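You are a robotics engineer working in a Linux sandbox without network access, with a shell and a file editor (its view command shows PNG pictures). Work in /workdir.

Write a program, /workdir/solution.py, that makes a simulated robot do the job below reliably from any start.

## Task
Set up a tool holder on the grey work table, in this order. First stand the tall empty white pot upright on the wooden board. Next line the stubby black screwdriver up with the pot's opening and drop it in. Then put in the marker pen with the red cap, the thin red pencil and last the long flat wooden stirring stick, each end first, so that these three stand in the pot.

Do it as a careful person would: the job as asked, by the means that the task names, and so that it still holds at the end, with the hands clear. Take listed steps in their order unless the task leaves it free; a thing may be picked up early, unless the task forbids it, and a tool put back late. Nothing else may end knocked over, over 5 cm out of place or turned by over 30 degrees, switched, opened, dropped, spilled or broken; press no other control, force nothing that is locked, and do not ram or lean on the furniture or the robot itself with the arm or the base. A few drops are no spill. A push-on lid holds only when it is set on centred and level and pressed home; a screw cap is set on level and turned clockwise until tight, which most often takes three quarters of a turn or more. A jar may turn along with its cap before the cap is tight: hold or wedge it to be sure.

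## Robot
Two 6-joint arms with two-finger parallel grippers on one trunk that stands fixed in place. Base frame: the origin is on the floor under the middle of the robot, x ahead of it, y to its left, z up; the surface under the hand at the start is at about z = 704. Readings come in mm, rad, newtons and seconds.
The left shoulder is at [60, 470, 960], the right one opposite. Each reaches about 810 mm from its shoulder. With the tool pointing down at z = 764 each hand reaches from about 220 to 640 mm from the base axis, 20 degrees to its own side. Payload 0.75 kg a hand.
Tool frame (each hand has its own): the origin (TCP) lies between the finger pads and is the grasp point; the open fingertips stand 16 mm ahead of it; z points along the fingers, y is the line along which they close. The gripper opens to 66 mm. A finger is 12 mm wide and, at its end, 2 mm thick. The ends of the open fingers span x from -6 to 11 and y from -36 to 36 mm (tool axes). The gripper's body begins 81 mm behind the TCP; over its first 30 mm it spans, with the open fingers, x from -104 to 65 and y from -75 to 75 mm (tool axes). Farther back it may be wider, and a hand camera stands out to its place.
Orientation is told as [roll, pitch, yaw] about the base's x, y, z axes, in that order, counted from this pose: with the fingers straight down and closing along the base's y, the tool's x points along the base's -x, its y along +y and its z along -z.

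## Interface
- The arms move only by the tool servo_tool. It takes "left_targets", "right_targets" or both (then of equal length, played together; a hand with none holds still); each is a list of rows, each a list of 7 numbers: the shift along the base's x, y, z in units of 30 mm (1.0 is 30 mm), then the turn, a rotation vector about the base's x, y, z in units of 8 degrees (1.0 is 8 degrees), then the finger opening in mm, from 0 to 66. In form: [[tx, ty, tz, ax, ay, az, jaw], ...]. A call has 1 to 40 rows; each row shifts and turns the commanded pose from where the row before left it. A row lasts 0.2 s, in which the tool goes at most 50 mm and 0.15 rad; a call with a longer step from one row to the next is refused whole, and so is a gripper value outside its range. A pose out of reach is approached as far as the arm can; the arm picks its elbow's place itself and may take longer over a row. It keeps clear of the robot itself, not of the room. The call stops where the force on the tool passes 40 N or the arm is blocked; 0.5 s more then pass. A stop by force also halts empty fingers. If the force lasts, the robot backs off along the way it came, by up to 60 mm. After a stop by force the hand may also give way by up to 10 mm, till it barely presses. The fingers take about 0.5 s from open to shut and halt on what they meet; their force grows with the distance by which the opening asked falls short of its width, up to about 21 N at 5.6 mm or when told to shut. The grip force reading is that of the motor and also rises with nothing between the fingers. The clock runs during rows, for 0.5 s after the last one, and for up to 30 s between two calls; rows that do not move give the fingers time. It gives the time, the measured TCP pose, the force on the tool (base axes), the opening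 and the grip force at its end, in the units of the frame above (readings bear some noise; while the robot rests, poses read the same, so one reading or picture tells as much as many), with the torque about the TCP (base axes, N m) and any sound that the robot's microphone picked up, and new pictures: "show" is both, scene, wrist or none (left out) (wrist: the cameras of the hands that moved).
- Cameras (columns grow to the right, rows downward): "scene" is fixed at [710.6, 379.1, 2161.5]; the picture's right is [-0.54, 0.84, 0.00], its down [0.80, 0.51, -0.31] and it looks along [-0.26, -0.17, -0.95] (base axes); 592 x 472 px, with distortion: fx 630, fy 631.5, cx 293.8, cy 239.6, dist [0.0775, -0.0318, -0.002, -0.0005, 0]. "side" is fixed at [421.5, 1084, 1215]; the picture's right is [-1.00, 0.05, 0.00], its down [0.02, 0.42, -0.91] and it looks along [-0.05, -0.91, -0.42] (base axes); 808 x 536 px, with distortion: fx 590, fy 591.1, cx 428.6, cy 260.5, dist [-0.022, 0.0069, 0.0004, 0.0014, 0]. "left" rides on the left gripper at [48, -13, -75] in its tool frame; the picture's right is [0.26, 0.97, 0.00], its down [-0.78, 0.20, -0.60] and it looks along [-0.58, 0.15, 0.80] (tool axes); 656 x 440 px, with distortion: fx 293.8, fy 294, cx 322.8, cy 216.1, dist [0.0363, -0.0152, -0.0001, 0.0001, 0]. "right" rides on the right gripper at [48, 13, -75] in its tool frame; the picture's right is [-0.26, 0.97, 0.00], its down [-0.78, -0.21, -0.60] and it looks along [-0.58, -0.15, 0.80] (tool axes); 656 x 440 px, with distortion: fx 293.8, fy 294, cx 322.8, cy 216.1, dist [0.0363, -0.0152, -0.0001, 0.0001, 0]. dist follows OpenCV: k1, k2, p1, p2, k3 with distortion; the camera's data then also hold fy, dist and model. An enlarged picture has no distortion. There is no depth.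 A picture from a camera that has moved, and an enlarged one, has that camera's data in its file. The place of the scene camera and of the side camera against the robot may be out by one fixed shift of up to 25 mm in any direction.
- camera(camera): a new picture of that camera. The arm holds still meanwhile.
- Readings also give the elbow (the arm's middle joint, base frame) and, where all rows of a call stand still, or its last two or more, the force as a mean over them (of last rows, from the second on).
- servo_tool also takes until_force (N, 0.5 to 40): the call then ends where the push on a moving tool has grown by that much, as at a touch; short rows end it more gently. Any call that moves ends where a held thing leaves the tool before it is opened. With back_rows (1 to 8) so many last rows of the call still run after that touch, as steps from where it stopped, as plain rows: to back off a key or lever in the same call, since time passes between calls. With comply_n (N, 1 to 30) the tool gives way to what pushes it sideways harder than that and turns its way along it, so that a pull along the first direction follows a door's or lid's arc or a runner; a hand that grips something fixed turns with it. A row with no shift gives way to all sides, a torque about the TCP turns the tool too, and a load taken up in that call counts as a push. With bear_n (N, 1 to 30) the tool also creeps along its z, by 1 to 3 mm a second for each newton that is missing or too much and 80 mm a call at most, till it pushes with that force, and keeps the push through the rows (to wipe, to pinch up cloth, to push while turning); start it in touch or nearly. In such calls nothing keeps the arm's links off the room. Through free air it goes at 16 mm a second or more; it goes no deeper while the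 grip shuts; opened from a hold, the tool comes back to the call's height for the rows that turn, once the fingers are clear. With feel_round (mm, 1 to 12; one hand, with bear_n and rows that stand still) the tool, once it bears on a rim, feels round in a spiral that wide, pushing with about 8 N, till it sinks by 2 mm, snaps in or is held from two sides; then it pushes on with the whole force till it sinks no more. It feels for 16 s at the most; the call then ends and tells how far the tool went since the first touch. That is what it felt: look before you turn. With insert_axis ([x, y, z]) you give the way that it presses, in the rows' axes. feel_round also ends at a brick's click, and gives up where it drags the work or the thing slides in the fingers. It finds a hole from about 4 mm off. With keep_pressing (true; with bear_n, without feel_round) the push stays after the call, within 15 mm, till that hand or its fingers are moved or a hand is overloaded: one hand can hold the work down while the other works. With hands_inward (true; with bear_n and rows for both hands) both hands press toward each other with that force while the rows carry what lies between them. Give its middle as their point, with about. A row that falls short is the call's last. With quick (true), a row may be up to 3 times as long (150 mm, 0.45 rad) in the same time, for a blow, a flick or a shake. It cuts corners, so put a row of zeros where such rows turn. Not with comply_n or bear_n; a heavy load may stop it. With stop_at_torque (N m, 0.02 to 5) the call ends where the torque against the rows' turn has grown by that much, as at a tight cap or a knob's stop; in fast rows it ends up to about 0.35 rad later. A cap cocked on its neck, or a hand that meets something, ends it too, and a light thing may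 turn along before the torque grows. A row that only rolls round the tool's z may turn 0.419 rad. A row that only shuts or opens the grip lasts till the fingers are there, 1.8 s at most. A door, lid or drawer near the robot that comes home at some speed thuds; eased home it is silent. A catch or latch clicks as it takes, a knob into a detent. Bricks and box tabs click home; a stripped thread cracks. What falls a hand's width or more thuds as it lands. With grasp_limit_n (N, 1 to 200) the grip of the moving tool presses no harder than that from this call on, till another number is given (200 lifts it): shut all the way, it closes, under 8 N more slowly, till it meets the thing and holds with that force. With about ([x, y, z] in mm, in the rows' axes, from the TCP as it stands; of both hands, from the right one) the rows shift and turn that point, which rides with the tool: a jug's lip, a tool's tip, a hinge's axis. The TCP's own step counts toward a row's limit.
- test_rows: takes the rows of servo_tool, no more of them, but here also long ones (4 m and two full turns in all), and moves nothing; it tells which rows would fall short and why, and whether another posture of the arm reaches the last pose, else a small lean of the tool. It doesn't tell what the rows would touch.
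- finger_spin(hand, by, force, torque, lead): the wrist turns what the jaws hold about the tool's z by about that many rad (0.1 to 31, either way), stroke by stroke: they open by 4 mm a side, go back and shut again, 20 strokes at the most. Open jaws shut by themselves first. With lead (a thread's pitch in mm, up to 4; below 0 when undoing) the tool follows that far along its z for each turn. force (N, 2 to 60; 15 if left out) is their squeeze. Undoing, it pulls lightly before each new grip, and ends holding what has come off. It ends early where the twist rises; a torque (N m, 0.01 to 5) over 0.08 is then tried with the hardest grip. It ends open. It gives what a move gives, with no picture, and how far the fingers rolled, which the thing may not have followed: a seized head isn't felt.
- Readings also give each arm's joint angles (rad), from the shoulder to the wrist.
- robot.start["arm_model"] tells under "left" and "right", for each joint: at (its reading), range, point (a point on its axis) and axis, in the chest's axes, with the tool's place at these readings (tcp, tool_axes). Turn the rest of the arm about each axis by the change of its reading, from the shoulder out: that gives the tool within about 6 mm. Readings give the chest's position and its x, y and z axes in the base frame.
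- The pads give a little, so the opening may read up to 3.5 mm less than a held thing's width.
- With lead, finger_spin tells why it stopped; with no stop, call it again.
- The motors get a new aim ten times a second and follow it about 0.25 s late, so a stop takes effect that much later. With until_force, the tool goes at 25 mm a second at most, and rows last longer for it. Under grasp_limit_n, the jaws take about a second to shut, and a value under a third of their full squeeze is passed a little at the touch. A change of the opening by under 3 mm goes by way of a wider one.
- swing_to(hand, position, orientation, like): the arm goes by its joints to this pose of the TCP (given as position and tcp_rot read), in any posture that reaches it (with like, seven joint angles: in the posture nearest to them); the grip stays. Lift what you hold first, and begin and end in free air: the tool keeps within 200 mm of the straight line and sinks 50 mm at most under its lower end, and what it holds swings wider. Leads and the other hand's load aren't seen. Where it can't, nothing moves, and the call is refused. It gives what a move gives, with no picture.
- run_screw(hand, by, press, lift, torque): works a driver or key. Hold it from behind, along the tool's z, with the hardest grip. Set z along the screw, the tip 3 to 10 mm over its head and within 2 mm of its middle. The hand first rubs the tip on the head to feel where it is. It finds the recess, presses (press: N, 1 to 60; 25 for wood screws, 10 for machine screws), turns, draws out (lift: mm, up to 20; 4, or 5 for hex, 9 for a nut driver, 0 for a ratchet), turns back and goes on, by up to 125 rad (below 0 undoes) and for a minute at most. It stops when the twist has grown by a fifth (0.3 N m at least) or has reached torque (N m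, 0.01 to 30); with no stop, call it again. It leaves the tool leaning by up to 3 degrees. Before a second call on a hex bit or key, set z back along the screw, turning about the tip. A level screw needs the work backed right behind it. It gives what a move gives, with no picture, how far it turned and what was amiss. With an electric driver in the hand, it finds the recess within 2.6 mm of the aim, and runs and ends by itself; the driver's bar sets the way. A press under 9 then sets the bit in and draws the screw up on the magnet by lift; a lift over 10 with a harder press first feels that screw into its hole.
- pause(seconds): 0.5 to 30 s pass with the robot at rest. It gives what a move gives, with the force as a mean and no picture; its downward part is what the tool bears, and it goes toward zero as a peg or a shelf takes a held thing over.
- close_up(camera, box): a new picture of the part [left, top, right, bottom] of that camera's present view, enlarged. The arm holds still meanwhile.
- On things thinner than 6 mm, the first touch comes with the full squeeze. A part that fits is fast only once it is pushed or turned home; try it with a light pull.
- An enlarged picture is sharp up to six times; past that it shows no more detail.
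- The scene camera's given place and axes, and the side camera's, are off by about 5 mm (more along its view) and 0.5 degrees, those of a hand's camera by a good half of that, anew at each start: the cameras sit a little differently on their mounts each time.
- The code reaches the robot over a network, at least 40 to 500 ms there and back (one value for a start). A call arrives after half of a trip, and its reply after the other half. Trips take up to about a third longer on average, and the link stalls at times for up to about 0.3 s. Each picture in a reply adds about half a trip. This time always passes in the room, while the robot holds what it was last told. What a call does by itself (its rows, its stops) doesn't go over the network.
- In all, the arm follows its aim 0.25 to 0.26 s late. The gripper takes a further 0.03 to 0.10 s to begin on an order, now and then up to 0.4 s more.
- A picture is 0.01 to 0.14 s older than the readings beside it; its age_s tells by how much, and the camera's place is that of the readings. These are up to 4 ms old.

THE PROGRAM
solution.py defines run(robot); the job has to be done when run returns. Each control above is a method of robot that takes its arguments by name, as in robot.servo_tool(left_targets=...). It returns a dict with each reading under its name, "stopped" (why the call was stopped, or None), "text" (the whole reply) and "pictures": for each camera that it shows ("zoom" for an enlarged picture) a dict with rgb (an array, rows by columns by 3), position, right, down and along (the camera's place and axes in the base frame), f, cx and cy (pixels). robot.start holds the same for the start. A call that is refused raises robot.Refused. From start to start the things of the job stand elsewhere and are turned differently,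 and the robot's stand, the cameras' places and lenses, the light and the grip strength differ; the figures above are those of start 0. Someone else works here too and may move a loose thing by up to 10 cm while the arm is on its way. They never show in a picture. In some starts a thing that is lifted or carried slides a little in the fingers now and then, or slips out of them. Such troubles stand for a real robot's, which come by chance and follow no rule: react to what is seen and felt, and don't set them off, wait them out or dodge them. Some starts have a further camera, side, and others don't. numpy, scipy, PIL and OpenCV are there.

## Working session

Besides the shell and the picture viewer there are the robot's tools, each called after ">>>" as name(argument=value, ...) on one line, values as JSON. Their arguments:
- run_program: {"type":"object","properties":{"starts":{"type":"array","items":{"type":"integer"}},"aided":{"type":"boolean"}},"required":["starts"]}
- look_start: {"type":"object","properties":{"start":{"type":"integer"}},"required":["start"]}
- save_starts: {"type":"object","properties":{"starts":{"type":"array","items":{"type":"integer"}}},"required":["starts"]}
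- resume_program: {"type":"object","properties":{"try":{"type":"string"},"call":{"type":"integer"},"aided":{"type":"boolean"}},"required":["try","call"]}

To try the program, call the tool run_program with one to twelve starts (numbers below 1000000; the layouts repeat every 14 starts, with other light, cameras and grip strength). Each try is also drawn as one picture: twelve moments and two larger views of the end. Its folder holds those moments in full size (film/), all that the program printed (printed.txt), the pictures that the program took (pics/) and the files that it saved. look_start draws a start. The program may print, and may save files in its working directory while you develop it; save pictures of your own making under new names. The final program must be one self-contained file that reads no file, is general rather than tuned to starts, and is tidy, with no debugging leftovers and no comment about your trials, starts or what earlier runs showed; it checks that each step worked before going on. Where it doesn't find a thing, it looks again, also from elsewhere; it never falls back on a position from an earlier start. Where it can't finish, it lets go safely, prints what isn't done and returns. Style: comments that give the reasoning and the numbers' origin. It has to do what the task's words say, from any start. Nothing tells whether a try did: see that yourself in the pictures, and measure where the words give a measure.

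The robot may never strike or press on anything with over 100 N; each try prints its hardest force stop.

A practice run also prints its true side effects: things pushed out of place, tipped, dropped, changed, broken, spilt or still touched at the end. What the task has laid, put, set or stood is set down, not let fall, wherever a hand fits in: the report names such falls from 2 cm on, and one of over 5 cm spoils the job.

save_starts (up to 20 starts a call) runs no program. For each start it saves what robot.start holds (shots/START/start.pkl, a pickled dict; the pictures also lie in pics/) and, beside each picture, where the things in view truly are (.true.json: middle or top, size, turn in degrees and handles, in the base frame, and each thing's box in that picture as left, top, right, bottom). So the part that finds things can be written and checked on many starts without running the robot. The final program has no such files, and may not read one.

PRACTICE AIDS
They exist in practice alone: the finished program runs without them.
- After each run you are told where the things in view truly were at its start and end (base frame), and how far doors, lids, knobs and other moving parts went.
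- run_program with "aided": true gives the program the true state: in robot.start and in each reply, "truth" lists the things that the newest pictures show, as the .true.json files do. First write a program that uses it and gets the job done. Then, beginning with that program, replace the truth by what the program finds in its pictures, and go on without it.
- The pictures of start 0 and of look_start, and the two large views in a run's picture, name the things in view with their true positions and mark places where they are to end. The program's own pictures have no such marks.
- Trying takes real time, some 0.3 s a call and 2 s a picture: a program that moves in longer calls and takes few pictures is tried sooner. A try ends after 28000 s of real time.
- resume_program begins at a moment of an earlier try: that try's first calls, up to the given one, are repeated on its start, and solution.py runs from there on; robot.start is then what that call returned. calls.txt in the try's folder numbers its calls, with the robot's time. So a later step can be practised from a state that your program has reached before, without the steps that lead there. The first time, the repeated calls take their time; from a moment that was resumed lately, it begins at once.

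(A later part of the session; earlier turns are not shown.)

```bash
cd /workdir; cat src/1_base.py src/2_arm.py
```

```text
"""Set up a tool holder: pot on the board, then screwdriver, marker, pencil and stick into it.

Both arms first calibrate their joints and cameras on the board. Every step then runs as
survey, plan, look closely, act, check, and is repeated from the survey if a check fails.

A long thing is pinched near one end with the fingers slanted towards the other end, so that
the fingers still point downward when it hangs upright. Its foot can then be set on the pot's
floor and its top leant on the wall before it is let go.

Units are mm and rad. Poses are 4x4 matrices in the base frame; most functions take stacks.
"""
from contextlib import suppress
from copy import copy
from dataclasses import dataclass, replace
from functools import partial
from itertools import product

import cv2
import numpy as np
from scipy.ndimage import map_coordinates
from scipy.optimize import least_squares
from scipy.spatial.transform import Rotation

DEG = np.pi / 180
UP = np.array([0.0, 0.0, 1.0])

# The table's height is the task's; the other sizes were measured in enlarged pictures.
TABLE = 704.0
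BOARD = np.array([220.0, 180.0, 12.0])
POT_HEIGHT, POT_FLOOR = 130.0, 4.0
POT_RIM_RADIUS, POT_FLOOR_RADIUS, POT_WALL = 66.7, 52.5, 2.5    # radii to the wall's middle
PLATFORM_FRONT, PLATFORM_TOP = 175.0, 833.0                     # the plate the arms stand on
WORK_AREA = np.array([[210.0, -760.0], [760.0, 760.0]])         # from that plate to full reach
MAP_CELL = 5.0


class Setback(Exception):
    """A step did not go as planned; it is tried again from a fresh survey."""


# ---------------------------------------------------------------------------------- geometry

def unit(v):
    return v / np.maximum(np.linalg.norm(v, axis=-1, keepdims=True), 1e-9)


def turn(rotvec):
    rotvec = np.asarray(rotvec, float)
    return Rotation.from_rotvec(rotvec.reshape(-1, 3)).as_matrix().reshape(rotvec.shape + (3,))


def about_y(angle):
    return turn(np.multiply.outer(angle, [0.0, 1.0, 0.0]))


def about_z(angle):
    return turn(np.multiply.outer(angle, UP))


def heading(azimuth, tilt=np.pi / 2):
    """Unit vector at this azimuth, tilted from straight up (level by default)."""
    parts = np.sin(tilt) * np.cos(azimuth), np.sin(tilt) * np.sin(azimuth), np.cos(tilt)
    return np.stack(np.broadcast_arrays(*parts), -1)


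def pose(rotation=np.eye(3), position=np.zeros(3)):
    out = np.zeros(np.broadcast_shapes(rotation.shape[:-2], np.shape(position)[:-1]) + (4, 4))
    out[..., :3, :3], out[..., :3, 3], out[..., 3, 3] = rotation, position, 1.0
    return out


def shifted(poses, shift):
    return pose(position=shift) @ poses


def transform(poses, points):
    return points @ np.swapaxes(poses[..., :3, :3], -1, -2) + poses[..., None, :3, 3]


def rotvec_between(first, second):
    change = second[..., :3, :3] @ np.swapaxes(first[..., :3, :3], -1, -2)
    return Rotation.from_matrix(change).as_rotvec()


def grid(*values):
    """All combinations of the values, one per row."""
    return np.stack(np.meshgrid(*values, indexing="ij"), -1).reshape(-1, len(values)).astype(float)


def circle(count):
    return np.arange(count) * 2 * np.pi / count


def ramp(value, low, high):
    return np.clip((value - low) / (high - low), 0.0, 1.0)


def shortfall(value, wanted):
    return np.maximum(wanted - value, 0.0)


def tightness(gap, least, ample):
    """Cost of a gap: 0 if it is ample, 1 at the least that will do, inf below that."""
    return np.where(gap >= least, ramp(gap, ample, least) ** 2, np.inf)


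def within(centre, radius):
    return lambda points: np.linalg.norm(points[..., :2] - centre[:2], axis=-1) < radius


def outline(half_length, half_width, count):
    """Points round a rectangle, `count` to a side."""
    t = np.linspace(-1, 1, count)
    return np.vstack([grid(t, [-1, 1]), grid([-1, 1], t)]) * [half_length, half_width]


# ------------------------------------------------------------------------------------ things

@dataclass(eq=False)
class Shape:
    """How a thing looks and how it is handled. Its own x axis runs along its length."""
    name: str
    length: float
    width: float
    height: float
    key: tuple              # (colour, x): a spot that has this colour, to start a search from
    marks: list             # (colour, weight, points x y): present if weight > 0, else absent
    standing_marks: tuple = ()  # the same for a steep view, in which its ends hide more
    profile: tuple = ()     # (from x, to x, radius): the round sections that stand in for it
    grip: float = 0.0       # how far behind its middle the fingertips go
    grip_height: float = 0.0    # and how far above the table they stay
    slants: tuple = ()      # fingers' angles from the vertical in degrees, the best first

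    def spheres(self, spacing=6.0):
        """Centres (own frame) and radii of spheres that cover the thing."""
        rows = [(x, 0, 0, r) for a, b, r in self.profile
                for x in np.linspace(a, b, int((b - a) / spacing) + 2)]
        return np.array(rows)[:, :3], np.array(rows)[:, 3]


BOARD_SHAPE = Shape(
    "board", *BOARD, key=("wood", 0),
    marks=[("wood", 1.0, np.vstack([outline(103, 83, 8), outline(50, 40, 2)])),
           ("wood", -1.0, outline(118, 98, 8))])

# Handle from x = -47 to 6, bright shaft to 32, black tip to 47. Held where the handle is fattest.
SCREWDRIVER = Shape(
    "screwdriver", 95, 36, 33, key=("dark", -22),
    marks=[("dark", 0.85, np.vstack([grid(np.linspace(-40, -18, 4), [-13, 0, 13]),
                                     grid([-44, -9, 2], [-8, 0, 8])])),
           ("dark", 0.15, grid([36, 40, 44], [0])),
           ("dark", -0.9, np.vstack([grid([-42, -30, -18], [-23, 23]), grid([-53], [-10, 0, 10]),
                                     grid([-4], [-19, 19]), grid([12, 26, 40], [-9, 9])]))],
    profile=((-32, -24, 17), (-18, -6, 14), (6, 44, 3)), grip=22, grip_height=5,
    slants=(35, 25, 44, 14, 0))

# Red plug up to x = -60, white barrel to 18, then the red cap. It is hardly longer than the pot
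# is deep, so it needs the grip nearest to its end and the most slant.
MARKER = Shape(
    "marker", 135, 20, 18, key=("red", 44),
    marks=[("red", 0.65, grid(np.linspace(23, 65, 7), [-6, 0, 6])),
           ("red", 0.35, grid([-65.5, -62.5], [-5, 0, 5])),
           ("red", -0.6, grid(np.linspace(-56, 15, 8), [-6, 6])),
           ("red", -0.6, np.vstack([grid([-64, 25, 44, 63], [-14, 14]),
                                    grid([-72, 72], [-5, 0, 5])]))],
    standing_marks=[("red", 0.6, grid(np.linspace(23, 65, 7), [-6, 0, 6])),
                    ("red", 0.25, grid([-66], [-4, 0, 4])),
                    ("white", 0.15, grid(np.linspace(-45, -5, 5), [-5, 5])),
                    ("red", -0.6, grid(np.linspace(-35, -5, 5), [-6, 6])),
                    ("red", -0.6, grid([-64, 25, 44, 63], [-14, 14]))],
    profile=((-59, 59, 9),), grip=51, slants=(38, 31, 45, 24, 16, 5))

# Eraser up to x = -77, bright ferrule to -64, red barrel to 71, then the wooden point.
PENCIL = Shape(
    "pencil", 172, 8, 8, key=("red", 3),
    marks=[("red", 0.9, grid(np.linspace(-61, 68, 16), [-2.2, 2.2])),
           ("red", 0.1, grid([-85, -82, -79], [0])),
           ("red", -0.3, grid([-91, -73, -70, -67, 74, 78, 84, 90], [0])),
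           ("red", -1.0, grid(np.linspace(-61, 68, 10), [-9, 9]))],
    profile=((-82, 82, 4),), grip=62, slants=(30, 22, 38, 45, 13, 4))

# Held well in from its end: that keeps its weight's lever short and the hand above the pencil.
STICK = Shape(
    "stick", 240, 22, 8, key=("pale", 0),
    marks=[("pale", 0.8, grid(np.linspace(-105, 105, 12), [-6, 0, 6])),
           ("pale", 0.2, grid([-117, -113, 113, 117], [-6, 0, 6])),
           ("pale", -1.0, grid(np.linspace(-110, 110, 10), [-16, 16])),
           ("pale", -0.3, grid([-128, -124, 124, 128], [-6, 0, 6]))],
    standing_marks=[("pale in shade", 1.0, grid(np.linspace(-65, 65, 12), [-2, 2])),    # edge on
                    ("pale in shade", -0.8, grid(np.linspace(-65, 65, 12), [-15, 15]))],
    profile=((-112, 112, 11),), grip=65, slants=(22, 30, 13, 38, 4))

TOOLS = (SCREWDRIVER, MARKER, PENCIL, STICK)        # in the order that the task gives


def along(middle, direction):
    """Pose of a long thing: x along it, y level."""
    side = unit(np.cross(UP, direction) + [0, 1e-6, 0])
    return pose(np.stack([direction, side, np.cross(direction, side)], -1), middle)


def inside_board(board, points):
    """How far within the board's edge the points lie, seen from above."""
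    local = (points[..., :2] - board[:2, 3]) @ board[:2, :2]
    return np.min(BOARD[:2] / 2 - np.abs(local), axis=-1)


def support_height(board, points, margin=0.0):
    """Height of the table or the board under the points, the board taken `margin` larger."""
    if board is None:
        return np.full(points.shape[:-1], TABLE)
    return TABLE + BOARD[2] * (inside_board(board, points) > -margin)


def wall_radius(height):
    """Radius of the pot's wall at this height over its foot."""
    return np.interp(height, [POT_FLOOR, POT_HEIGHT], [POT_FLOOR_RADIUS, POT_RIM_RADIUS])


def lean_angle(shape, foot, azimuth):
    """Tilt at which a thing with its foot there (from the pot's axis) meets the wall or rim."""
    radius = shape.height / 2 if shape is not SCREWDRIVER else shape.width / 2
    low, high = np.zeros(len(foot)), np.full(len(foot), 75 * DEG)
    for _ in range(10):
        tilt = (low + high) / 2
        reach = np.minimum(shape.length - radius / 2, (POT_HEIGHT - POT_FLOOR) / np.cos(tilt))
        top = reach[:, None] * heading(azimuth, tilt)
        room = wall_radius(POT_FLOOR + top[:, 2]) - POT_WALL / 2 - radius
        touches = np.linalg.norm(foot + top[:, :2], axis=1) > room
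        low, high = np.where(touches, low, tilt), np.where(touches, tilt, high)
    return low


def standing(shape, pot, foot, azimuth, tilt, end):
    """Pose of a thing that stands on its +x (end = 1) or -x (end = -1) end in the pot."""
    axis = heading(azimuth, tilt)
    lift = POT_FLOOR + np.sin(tilt) * (shape.height / 2 if shape is not SCREWDRIVER else 2.0)
    return along(pot + np.c_[foot, lift] + axis * shape.length / 2, -end * axis)


# -------------------------------------------------------------------------------------- arms

FINGERTIP = np.array([-6.0, 0.0, 16.0])     # the corner that is lowest when the fingers slant
OPEN = 66.0


def block(near, far):
    """Corners of a block between two rectangles, each given as (z, x from, x to, y from, y to)."""
    return np.array([[x, y, z] for z, x0, x1, y0, y1 in (near, far)
                     for x in (x0, x1) for y in (y0, y1)], float)


def surface_points(corners, spacing):
    """Points on the faces of a block, about `spacing` apart."""
    corners = corners.reshape(2, 2, 2, 3)
    counts = [int(np.linalg.norm(np.diff(corners, axis=k), axis=-1).max() / spacing) + 2
              for k in range(3)]
    t = grid(*[np.linspace(0, 1, n) for n in counts])
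    t = t[((t == 0) | (t == 1)).any(axis=1)]
    w = np.stack([1 - t, t], -1)
    return np.einsum("ni,nj,nk,ijkd->nd", w[:, 0], w[:, 1], w[:, 2], corners)


def finger_blocks(jaw):
    """The wedge-shaped fingers in the tool frame, as enlarged side pictures show them."""
    blocks = []
    for side in (-1, 1):
        stations = [(z, -half, half, side * (jaw / 2), side * (jaw / 2 + thick))
                    for z, half, thick in ((16, 6, 2), (-18, 19, 19), (-52, 31, 25), (-81, 22, 25))]
        blocks += [block(a, b) for a, b in zip(stations, stations[1:])]
    return blocks


class Arm:
    """Kinematics and motion of one arm. Joint vectors hold true angles: reading plus offset."""

    def __init__(self, robot, side):
        self.robot, self.side, self.reading, self.jaw = robot, side, robot.start, OPEN
        model = robot.start["arm_model"][side]
        joints = np.array(model["point"]) + robot.start["chest position"]
        self.shoulder, upper, fore = joints[1], joints[3] - joints[1], joints[5] - joints[3]
        hand = np.subtract(model["tcp"], model["point"][5])
        self.lengths = np.linalg.norm([upper, fore, hand], axis=1)
        self.sign = model["axis"][0][2]             # the roll joints of the two arms are mirrored
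        outward = np.cross(model["axis"][1], UP)
        self.crank = np.arctan2(upper @ outward, upper[2]) - model["at"][1]

        # The margin covers the offsets and the sag. With a nearly straight elbow (third joint)
        # the arm cannot follow tool rows and its force reading runs wild.
        self.limits = np.delete(model["range"], 2, axis=0) + [0.15, -0.15]
        self.limits[2, 0] = 0.68

        self.offsets, self.camera_error = np.zeros(6), np.eye(4)
        read_tool = self.tool_pose(self.joints)
        self.camera_mount = np.linalg.inv(read_tool) @ camera_pose(robot.start["pictures"][side])
        y = self.camera_mount[1, 3]
        self.body = [block((-81, -33, 33, -75, 75), (-111, -33, 33, -75, 75)),      # finger rail
                     block((-89, -90, -60, -24, 24), (-140, -104, -30, -24, 24)),   # bracket
                     block((-67, 46, 58, y - 10, y + 10), (-92, 33, 74, y - 10, y + 10)),  # camera
                     block((-111, -32, 32, -32, 32), (-225, -40, 40, -40, 40))]     # wrist

    @property
    def joints(self):
        return np.delete(self.reading[self.side + "_joint angles"], 2) + self.offsets

    @property
    def tool(self):
        return self.tool_pose(self.joints)

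    @property
    def opening(self):
        return self.reading[self.side + "_gripper_width"]

    @property
    def holding(self):
        return self.jaw == 0 and self.opening > 1.0

    @property
    def push(self):
        """Downward push at the TCP in N, as the joint that lifts the upper arm feels it.

        The force reading, which acts at the wrist, swings by 20 N with the friction of all the
        joints. This one joint's share is steady to half a newton while the tool sinks freely.
        """
        _, wrist, tool = self.skeleton(self.joints)
        axis = np.cross(wrist - self.shoulder, UP)
        torque = np.cross(wrist - self.shoulder, self.reading[self.side + "_ft_force"])
        return axis @ torque / (axis @ np.cross(tool[:3, 3] - self.shoulder, UP))

    def skeleton(self, q):
        """Elbow, wrist and tool pose."""
        plane = about_z(self.sign * q[..., 0])
        elbow = self.shoulder + self.lengths[0] * (plane @ about_y(q[..., 1] + self.crank))[..., 2]
        fore = plane @ about_y(q[..., 1] + q[..., 2])
        wrist = elbow + self.lengths[1] * fore[..., 2]
        axes = (fore @ about_z(self.sign * q[..., 3]) @ about_y(q[..., 4])
                @ about_z(self.sign * q[..., 5]))
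        return elbow, wrist, pose(axes, wrist + self.lengths[2] * axes[..., 2])

    def tool_pose(self, q):
        return self.skeleton(q)[2]

    def solve(self, tool, bend=1):
        """Joints for a tool pose, elbow up; a pose too far off comes out with a straight elbow.

        The wrist has two ways to any pose: bent forward (bend = 1) or backward (-1).
        """
        upper, fore, hand = self.lengths
        w = tool[..., :3, 3] - hand * tool[..., :3, 2] - self.shoulder
        span = np.clip(np.linalg.norm(w, axis=-1), 50, upper + fore - 0.1)
        azimuth = np.arctan2(w[..., 1], w[..., 0])
        lift = (np.arctan2(np.hypot(w[..., 0], w[..., 1]), w[..., 2])
                - np.arccos((upper**2 + span**2 - fore**2) / (2 * upper * span)))
        fold = np.arccos((span**2 - upper**2 - fore**2) / (2 * upper * fore))
        m = np.swapaxes(about_z(azimuth) @ about_y(lift + fold), -1, -2) @ tool[..., :3, :3]
        return np.stack([self.sign * azimuth, lift - self.crank, fold + self.crank,
                         self.sign * np.arctan2(bend * m[..., 1, 2], bend * m[..., 0, 2]),
                         bend * np.arccos(np.clip(m[..., 2, 2], -1, 1)),
                         self.sign * np.arctan2(bend * m[..., 2, 1], -bend * m[..., 2, 0])], -1)

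    def strain(self, tools, bend=1):
        """Cost of passing through these poses (first axis): 0 if easy, inf if out of reach.

        Near a straight wrist its two rolls swing widely for small moves, and the robot refuses
        to swing a load through there. A forearm that is rolled far makes for long swings.
        """
        q = self.solve(tools, bend)
        margin = np.minimum(q - self.limits[:, 0], self.limits[:, 1] - q).min(axis=(0, -1))
        costs = (tightness(margin, 0, 0.2) + 1.5 * tightness(np.abs(q[..., 4]).min(axis=0), 0.25, 0.5)
                 + 0.1 * q[0, ..., 3] ** 2)
        return np.where(np.ptp(q, axis=0).max(axis=-1) < 1.5, costs, np.inf)

    def hand_points(self, jaw, spacing):
        """Points on the hand; so dense along the fingertips' edges that no wall slips between."""
        fingers = finger_blocks(jaw)
        edges = [np.linspace(b[:4], b[4:], int(150 / spacing)).reshape(-1, 3) for b in fingers[::3]]
        return np.vstack([surface_points(b, spacing) for b in fingers + self.body[:3]]
                         + [surface_points(self.body[3], 2 * spacing)] + edges)

    def solids(self):
        """Convex parts of the whole arm as it stands, to blank it out in pictures."""
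        elbow, wrist, tool = self.skeleton(self.joints)
        cube = 50 * grid([-1, 1], [-1, 1], [-1, 1])
        return ([transform(tool, b) for b in finger_blocks(self.opening) + self.body]
                + [np.vstack([a + cube, elbow + cube]) for a in (self.shoulder, wrist)])

    def fingers(self):
        """The parts that show in the hand's own camera: the front two thirds of each finger."""
        return [transform(self.tool, b) for b in finger_blocks(self.opening) if b[:, 2].min() > -60]

    def true_camera(self, read_camera, read_joints):
        correction = (self.tool_pose(read_joints + self.offsets)
                      @ np.linalg.inv(self.tool_pose(read_joints)))
        return correction @ read_camera @ self.camera_error

    def swing(self, goal):
        """Go straight through joint space, in legs so short that the robot needs no detour."""
        change = np.abs(goal - self.joints)
        count = int(max(change[:3].max() / 0.5, change[3:5].max(), change[5] / 1.6)) + 1
        for q in np.linspace(self.joints, goal, count + 1)[1:]:
            read = self.tool_pose(q - self.offsets)
            angles = Rotation.from_matrix(read[:3, :3] @ about_y(np.pi)).as_euler("xyz")
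            try:
                self.take(self.robot.swing_to(
                    hand=self.side, position=read[:3, 3].tolist(), orientation=angles.tolist(),
                    like=np.insert(q - self.offsets, 2, 0.0).tolist()))
            except self.robot.Refused:
                # The robot swings only in free air. Unless the wrist has to pass through
                # straight, short lines can follow the same way.
                if q[4] * self.joints[4] < 0:
                    raise
                for tool in self.tool_pose(np.linspace(self.joints, q, 5)[1:]):
                    self.line(tool, 25)

    def take(self, reading):
        self.reading = reading
        if reading["stopped"]:
            raise Setback(reading["stopped"])

    def line(self, goal, step=12.0):
        """Move straight to a pose, `step` mm a row.

        Only the difference from the measured pose is sent. Whatever lead the command has over
        the soft joints is thus kept, and need not be known.
        """
        shift, spin = goal[:3, 3] - self.tool[:3, 3], rotvec_between(self.tool, goal)
        count = min(int(max(np.linalg.norm(shift), 300 * np.linalg.norm(spin)) / step) + 1, 40)
        row = np.r_[shift / 30 / count, spin / (8 * DEG) / count, self.jaw].tolist()
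        self.take(self.robot.servo_tool(**{self.side + "_targets": [row] * count}))

    def settle(self, goal, tolerance=2.5, step=12.0):
        """Move straight to a pose, then make up for what joint friction has held back."""
        for _ in range(3):
            self.line(goal, step)
            miss = np.linalg.norm(goal[:3, 3] - self.tool[:3, 3])
            if max(miss, 120 * np.linalg.norm(rotvec_between(self.tool, goal))) < tolerance:
                break

    def lower(self, goal, beyond=0.0):
        """Sink to a pose, or up to `beyond` past it, till it touches; returns the height left.

        A touch is a step that falls short while the push is 2.5 N over that of the free steps.
        Before any free step the limit is 14 N, twice the usual friction. The joints give 1 mm
        for 1.5 N, so the last steps of 3 mm press with 5 N at the most.
        """
        free, lead = [], 0.0
        for _ in range(40):
            left = self.tool[2, 3] - goal[2, 3]
            if left + beyond < 1.0:
                break
            step = min(left + beyond, np.clip(left / 2.5, 3, 10))
            self.line(shifted(goal, (left - step) * UP), 5.0)
            behind = self.tool[2, 3] - goal[2, 3] - (left - step)
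            lead += behind
            if behind < 0.35 * step:
                free, lead = free + [self.push], 0.0
            elif self.push > (np.median(free) + 2.5 if free else 14.0):
                # Ease off, or the fingers drag as they shut and the arm springs as they open.
                self.line(shifted(self.tool, max(self.push / 1.5, min(lead, 14)) * UP))
                break
        return self.tool[2, 3] - goal[2, 3]

    def rise(self, height):
        """Go straight up by at least this much. Some 20 mm of command only take up friction."""
        start = self.tool
        for _ in range(6):
            risen = self.tool[2, 3] - start[2, 3]
            if risen < height:
                self.line(shifted(start, (risen + 12) * UP), 6.5)

    def set_jaw(self, jaw, rows=1):
        """Open or shut at rest, gradually if over several rows."""
        widths = np.r_[np.linspace(min(self.opening, OPEN), jaw, rows + 1)[1:], jaw].clip(0, OPEN)
        self.jaw = jaw
        self.reading = self.robot.servo_tool(
            **{self.side + "_targets": [[0.0] * 6 + [float(w)] for w in widths]})
```

```bash
cd /workdir; cat src/3_vision.py
```

```text
# ------------------------------------------------------------------------------------ vision

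def camera_pose(picture):
    axes = np.stack([picture["right"], picture["down"], picture["along"]], -1)
    return pose(Rotation.from_matrix(axes).as_matrix(), np.asarray(picture["position"], float))


def in_work_area(points):
    return np.all((points[..., :2] > WORK_AREA[0]) & (points[..., :2] < WORK_AREA[1]), axis=-1)


class View:
    """An undistorted picture with its camera pose and maps of the colours that matter."""

    def __init__(self, picture, camera, solids=(), board=None):
        self.camera = camera
        self.focal = np.array([picture["f"], picture.get("fy", picture["f"])])
        self.centre = np.array([picture["cx"], picture["cy"]])
        image = np.asarray(picture["rgb"], np.float32)
        self.size = np.array(image.shape[1::-1])
        if picture.get("dist") is not None:
            matrix = np.diag([*self.focal, 1.0])
            matrix[:2, 2] = self.centre
            image = cv2.undistort(image, matrix, np.asarray(picture["dist"], float))
        self.seen = np.pad(np.ones(self.size[::-1] - 12, np.uint8), 6)
        self.hide(solids)

        # Differences of log channels, taken against the table, do not depend on exposure or
        # colour cast. In these terms the stick has red 0.055 and yellow 0.12, the board 0.12
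        # and 0.18, red lacquer 0.6 and 0 (0.15 in glare), and the black handle light -0.8.
        r, g, b = np.moveaxis(np.log(cv2.GaussianBlur(image, (0, 0), 0.7) + 8), -1, 0)
        tones = np.stack([(r + g + b) / 3, r - g, g - b], -1)
        self.light, red, yellow = np.moveaxis(tones - self.table_tone(tones, board), -1, 0)
        self.warmth = red + yellow
        is_red = ramp(red - 0.8 * np.maximum(yellow, 0), 0.06, 0.2)
        wood = (ramp(yellow + red / 2, 0.05, 0.11) * ramp(yellow, 0.5, 0.35) * (1 - is_red)
                * ramp(self.light, -1.6, -1.3))
        pale, lit = wood * ramp(red, 0.12, 0.09), ramp(self.light, -0.9, -0.6)
        self.colours = {
            "red": is_red, "wood": wood * lit, "pale": pale * lit, "pale in shade": pale,
            "dark": ramp(self.light, -0.4, -0.65) * ramp(red, -0.09, -0.04) * ramp(red, 0.3, 0.15),
            "white": ramp(self.warmth, 0.08, 0.03) * ramp(self.light, -0.8, -0.5),
            "table": (np.hypot(red, yellow) < 0.07) * ramp(self.light, -0.6, -0.4)}

    def table_tone(self, tones, board):
        """The commonest tone among the brighter pixels that fall on the bare work area."""
        pixels = grid(np.arange(0, self.size[0], 4), np.arange(0, self.size[1], 4))
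        u, v = pixels.astype(int).T
        ground = self.on_plane(pixels, TABLE)
        bare = in_work_area(ground) & (self.seen[v, u] > 0)
        if board is not None:
            bare &= inside_board(board, ground) < -30
        samples = tones[v, u][bare if bare.sum() > 200 else self.seen[v, u] > 0]
        samples = samples[samples[:, 0] > np.percentile(samples[:, 0], 80) - 0.4]
        trials = samples[::len(samples) // 100 + 1, None, 1:]
        alike = np.linalg.norm(samples[:, 1:] - trials, axis=-1) < 0.035
        return np.median(samples[alike[alike.sum(axis=1).argmax()]], axis=0)

    def hide(self, solids):
        """Mark what lies behind these convex solids as unseen, with 2 mm to spare."""
        spare = 2 * np.vstack([np.eye(3), -np.eye(3)])
        for corners in solids:
            points = (corners[:, None] + spare).reshape(-1, 3)
            points = points[(points - self.camera[:3, 3]) @ self.camera[:3, 2] > 8]
            if len(points) > 2:
                hull = cv2.convexHull(self.project(points).astype(np.int32))
                cv2.fillConvexPoly(self.seen, hull, 0)

    def project(self, points):
        local = (points - self.camera[:3, 3]) @ self.camera[:3, :3]
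        return local[..., :2] / np.maximum(local[..., 2:], 1.0) * self.focal + self.centre

    def on_plane(self, pixels, height):
        rays = np.c_[(pixels - self.centre) / self.focal, np.ones(len(pixels))]
        rays = rays @ self.camera[:3, :3].T
        return self.camera[:3, 3] + rays * (height - self.camera[2, 3]) / rays[:, 2:].clip(max=-1e-3)

    @staticmethod
    def sample(image, pixels, order=1):
        return map_coordinates(image, [pixels[..., 1], pixels[..., 0]], np.float32, order=order)

    def plan_view(self, image, height, area, cell):
        """The image laid on a level plane (rows along x), and where it was seen."""
        axes = [np.arange(low, high, cell) for low, high in area.T]
        pixels = self.project(grid(*axes, [height])).reshape(len(axes[0]), len(axes[1]), 2)
        return self.sample(image, pixels), self.sample(self.seen, pixels, 0)


def agreement(shape, views, poses):
    """How well each pose explains the pictures: 1 at best, 0 if hidden, below 0 if absent."""
    total = np.zeros(len(poses))
    for view in views:
        middle, axis, across = poses[:, :3, 3], poses[:, :3, 0], poses[:, :3, 1]
        if shape is not BOARD_SHAPE:        # a round thing shows its width square to the sight line
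            across = unit(np.cross(axis, middle - view.camera[:3, 3]))
        for colour, weight, spots in shape.marks:
            pixels = view.project(middle[:, None] + spots @ np.stack([axis, across], 1))
            value = view.sample(view.colours[colour], pixels)
            if weight > 0:                  # a miss counts half, since glare can bleach a colour
                value = 1.5 * value - 0.5
            total += weight * (value * view.sample(view.seen, pixels, 0)).mean(axis=1)
    return total / len(views)


def best_fit(shape, views, trials, to_pose):
    """Refine the most promising of the trials (x, y, angle); returns agreement and pose."""
    def rate(parameters):
        return agreement(shape, views, to_pose(parameters))

    if not len(trials):
        return -1.0, None
    scores = np.concatenate([rate(part) for part in np.array_split(trials, len(trials) // 8000 + 1)])
    noise, results = np.random.default_rng(0), []
    for _ in range(4):
        guess = trials[scores.argmax()]
        scores[np.all(np.abs(trials - guess) < [25, 25, 0.5], axis=1)] = -np.inf
        for spread in (1.0, 0.7, 0.5, 0.35, 0.25, 0.15):
            cloud = guess + spread * noise.normal(size=(150, 3)) * [5, 5, 4 * DEG]
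            guess = cloud[np.argsort(-rate(cloud))[:15]].mean(axis=0)
        results.append((rate(guess[None])[0], to_pose(guess[None])[0]))
    return max(results, key=lambda result: result[0])


def lying(shape, board):
    """Turns (x, y, azimuth) into the pose of the thing lying on the table or the board.

    With its middle off the board and one end over it, it slopes up over the board's edge.
    """
    x = np.linspace(-0.5, 0.5, 9) * shape.length

    def to_pose(p):
        direction = heading(p[:, 2])
        steps = support_height(board, p[:, None, :2] + x[:, None] * direction[:, None, :2]) - TABLE
        slopes = (steps - steps[:, [4]]).clip(min=0) / (np.abs(x) + shape.length / 2)
        slope = slopes.max(axis=1)
        height = TABLE + steps[:, 4] + (slope * shape.length + shape.height) / 2
        rise = slope * np.sign(x[slopes.argmax(axis=1)])
        return along(np.c_[p[:, :2], height], unit(direction + rise[:, None] * UP))
    return to_pose


def find_lying(shape, views, board, allowed):
    """Best place of a lying thing among the allowed ones, tried from all spots of its colour."""
    colour, key_x = shape.key
    spots = np.vstack([view.on_plane(
        np.argwhere((view.colours[colour] > 0.6) & (view.seen > 0))[:, ::-1], TABLE + shape.height)
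        for view in views])
    cell = np.clip(shape.width / 3, 4, 14)
    spots = np.unique(np.round(spots[allowed(spots), :2] / cell), axis=0) * cell
    index, azimuth = grid(np.arange(len(spots)), circle(72)).T
    trials = np.c_[spots[index.astype(int)] - key_x * heading(azimuth)[:, :2], azimuth]
    return best_fit(shape, views, trials, lying(shape, board))


def refind_lying(shape, views, board, place, reach):
    """Best place of a lying thing that is turned much as at `place` and within reach of it."""
    shifts = np.arange(-reach, reach + 1, 6)
    trials = grid(shifts, shifts, [0]) + [*place[:2, 3], np.arctan2(place[1, 0], place[0, 0])]
    return best_fit(shape, views, trials, lying(shape, board))


def find_in_pot(shape, view, pot, known=None):
    """Best place of a thing within the pot: leaning, upright or, if it fits, lying flat."""
    feet = grid(np.arange(-48, 49, 6), np.arange(-48, 49, 6), [POT_FLOOR])
    feet = feet[np.hypot(feet[:, 0], feet[:, 1]) < 49]
    # The floor lies in deep shade, so black is told from the floor's own brightness.
    view = copy(view)
    black, floor = np.percentile(view.sample(view.light, view.project(pot + feet)), [12, 65])
    view.colours = dict(view.colours, dark=ramp(view.light, floor, min(black, floor - 0.3)))
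    looks = replace(shape, marks=shape.standing_marks or shape.marks)

    def leaning(end, p):
        return standing(shape, pot, p[:, :2], p[:, 2], lean_angle(shape, p[:, :2], p[:, 2]), end)

    def upright(end, p):
        return standing(shape, pot, p[:, :2], p[:, 2], np.zeros(len(p)), end)

    def flat(p):
        """The floor is hardly wider than the thing is long, which leaves 8 mm of play."""
        offset = p[:, :2] / np.maximum(np.linalg.norm(p[:, :2], axis=1, keepdims=True) / 8, 1)
        heights = np.full(len(p), POT_FLOOR + shape.height / 2)
        return along(pot + np.c_[offset, heights], heading(p[:, 2]))

    index, azimuth = grid(np.arange(len(feet)), circle(90)).T
    trials = np.c_[feet[index.astype(int), :2], azimuth]
    fits = [best_fit(looks, [view], trials, partial(leaning, end)) for end in (1, -1)]
    if shape is MARKER:         # its ends are wide enough to stand on
        fits += [best_fit(looks, [view], feet, partial(upright, end)) for end in (1, -1)]
    if shape is SCREWDRIVER:
        # Lying is far more likely, and most of all as it lay before others covered it in part.
        fits = ([(score - 0.3, place) for score, place in fits] if known is None
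                else [(1.3 * agreement(looks, [view], known[None])[0], known)])
        fits.append(best_fit(looks, [view], grid([-4, 4], [-4, 4], circle(90)), flat))
    return max(fits, key=lambda fit: fit[0])


def find_pot(view, board, area):
    """The pot's rim is a thin bright ring of known size; returns its strength and the pot's foot.

    The strength is the share of the ring's visible part that stands out by 5 % or more from its
    surroundings. The pot may stand on the table or on the board, so both heights are tried, and
    three radii allow for an error in the camera's height.
    """
    area, margin = np.round(area), int(POT_RIM_RADIUS) + 8
    steps = np.arange(-margin, margin + 1)
    middles = grid(*[np.arange(low, high) for low, high in area.T])
    found = []
    for height in (TABLE, TABLE + BOARD[2]):
        light, seen = view.plan_view(view.light, height + POT_HEIGHT, area + [[-margin], [margin]], 1)
        seen = cv2.erode(seen, np.ones((7, 7)))
        ridge = np.clip((light - cv2.GaussianBlur(light, (0, 0), 3.5)) / 0.05, -1, 1) * (light > -0.4)
        supported = support_height(board, middles) == height
        for radius in POT_RIM_RADIUS + np.array([-1.5, 0, 1.5]):
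            ring = np.exp(-(np.hypot(steps, steps[:, None]) - radius) ** 2)
            total, share = (cv2.filter2D(image, -1, ring / ring.sum())[margin:-margin, margin:-margin]
                            for image in (ridge * seen, seen))
            strength = (total / share.clip(0.5)).ravel() * supported
            found.append((strength.max(), np.r_[middles[strength.argmax()], height]))
    return max(found, key=lambda pot: pot[0])


def board_edges(view, board, reach):
    """Points of the board's outline (own frame), the pixels where they show, and edge normals."""
    t, found = np.linspace(-0.9, 0.9, 30)[:, None], []
    for normal in np.array([[1, 0, 0], [-1, 0, 0], [0, 1, 0], [0, -1, 0]]):
        points = (normal + t * np.cross(UP, normal)) * BOARD / 2
        outward = board[:3, :3] @ normal
        # Where the camera sees a side face, the outline is that face's lower edge.
        sees_side = outward @ (view.camera[:3, 3] - transform(board, points)[0]) > 0
        points[:, 2] = -BOARD[2] / 2 if sees_side else BOARD[2] / 2
        world = transform(board, points)
        pixels = view.project(world)
        tangent = unit(pixels[-1] - pixels[0])
        across = np.array([-tangent[1], tangent[0]])
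        across *= np.sign(across @ (view.project(world[0] + outward) - pixels[0]))
        scan = pixels[:, None] + np.arange(-reach, reach + 0.1, 0.2)[:, None] * across
        drop = (view.sample(view.warmth, scan - 1.5 * across)
                - view.sample(view.warmth, scan + 1.5 * across))
        edge = scan[np.arange(len(scan)), drop.argmax(axis=1)]
        good = ((view.sample(view.seen, scan, 0).min(axis=1) > 0) & (drop.max(axis=1) > 0.06)
                & (view.sample(view.colours["wood"], edge - 4 * across) > 0.5))
        found.append(np.c_[points, edge, np.tile(across, (len(edge), 1))][good])
    return np.vstack(found)


def edge_misses(view, board, edges):
    pixels = view.project(transform(board, edges[:, :3]))
    return np.sum((pixels - edges[:, 3:5]) * edges[:, 5:], axis=1)


def nudge(six):
    """A small change of pose: three shifts, then a rotation vector."""
    return pose(turn(six[3:]), six[:3])


def trace_board(view, board, spread):
    """Fit the board's outline, starting from a rough pose; returns the pose and the edge points.

    All six freedoms are fitted, since the camera may be off as well. The pose changes about
    the camera, by about `spread` (three mm, three rad) at the most.
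    """
    change, edges = np.zeros(6), np.zeros((0, 7))

    def moved(x):
        return view.camera @ nudge(x * spread) @ np.linalg.inv(view.camera) @ board

    for reach in (12, 6, 3):
        edges = board_edges(view, moved(change), reach * np.clip(0.4 * view.focal[0] / np.linalg.norm(
            view.camera[:3, 3] - board[:3, 3]) + 0.5, 0.6, 1.0))
        if len(edges) < 25:
            break
        change = least_squares(lambda x: np.r_[edge_misses(view, moved(x), edges), x], change,
                               loss="cauchy", f_scale=reach / 4).x
    return moved(change), edges
```

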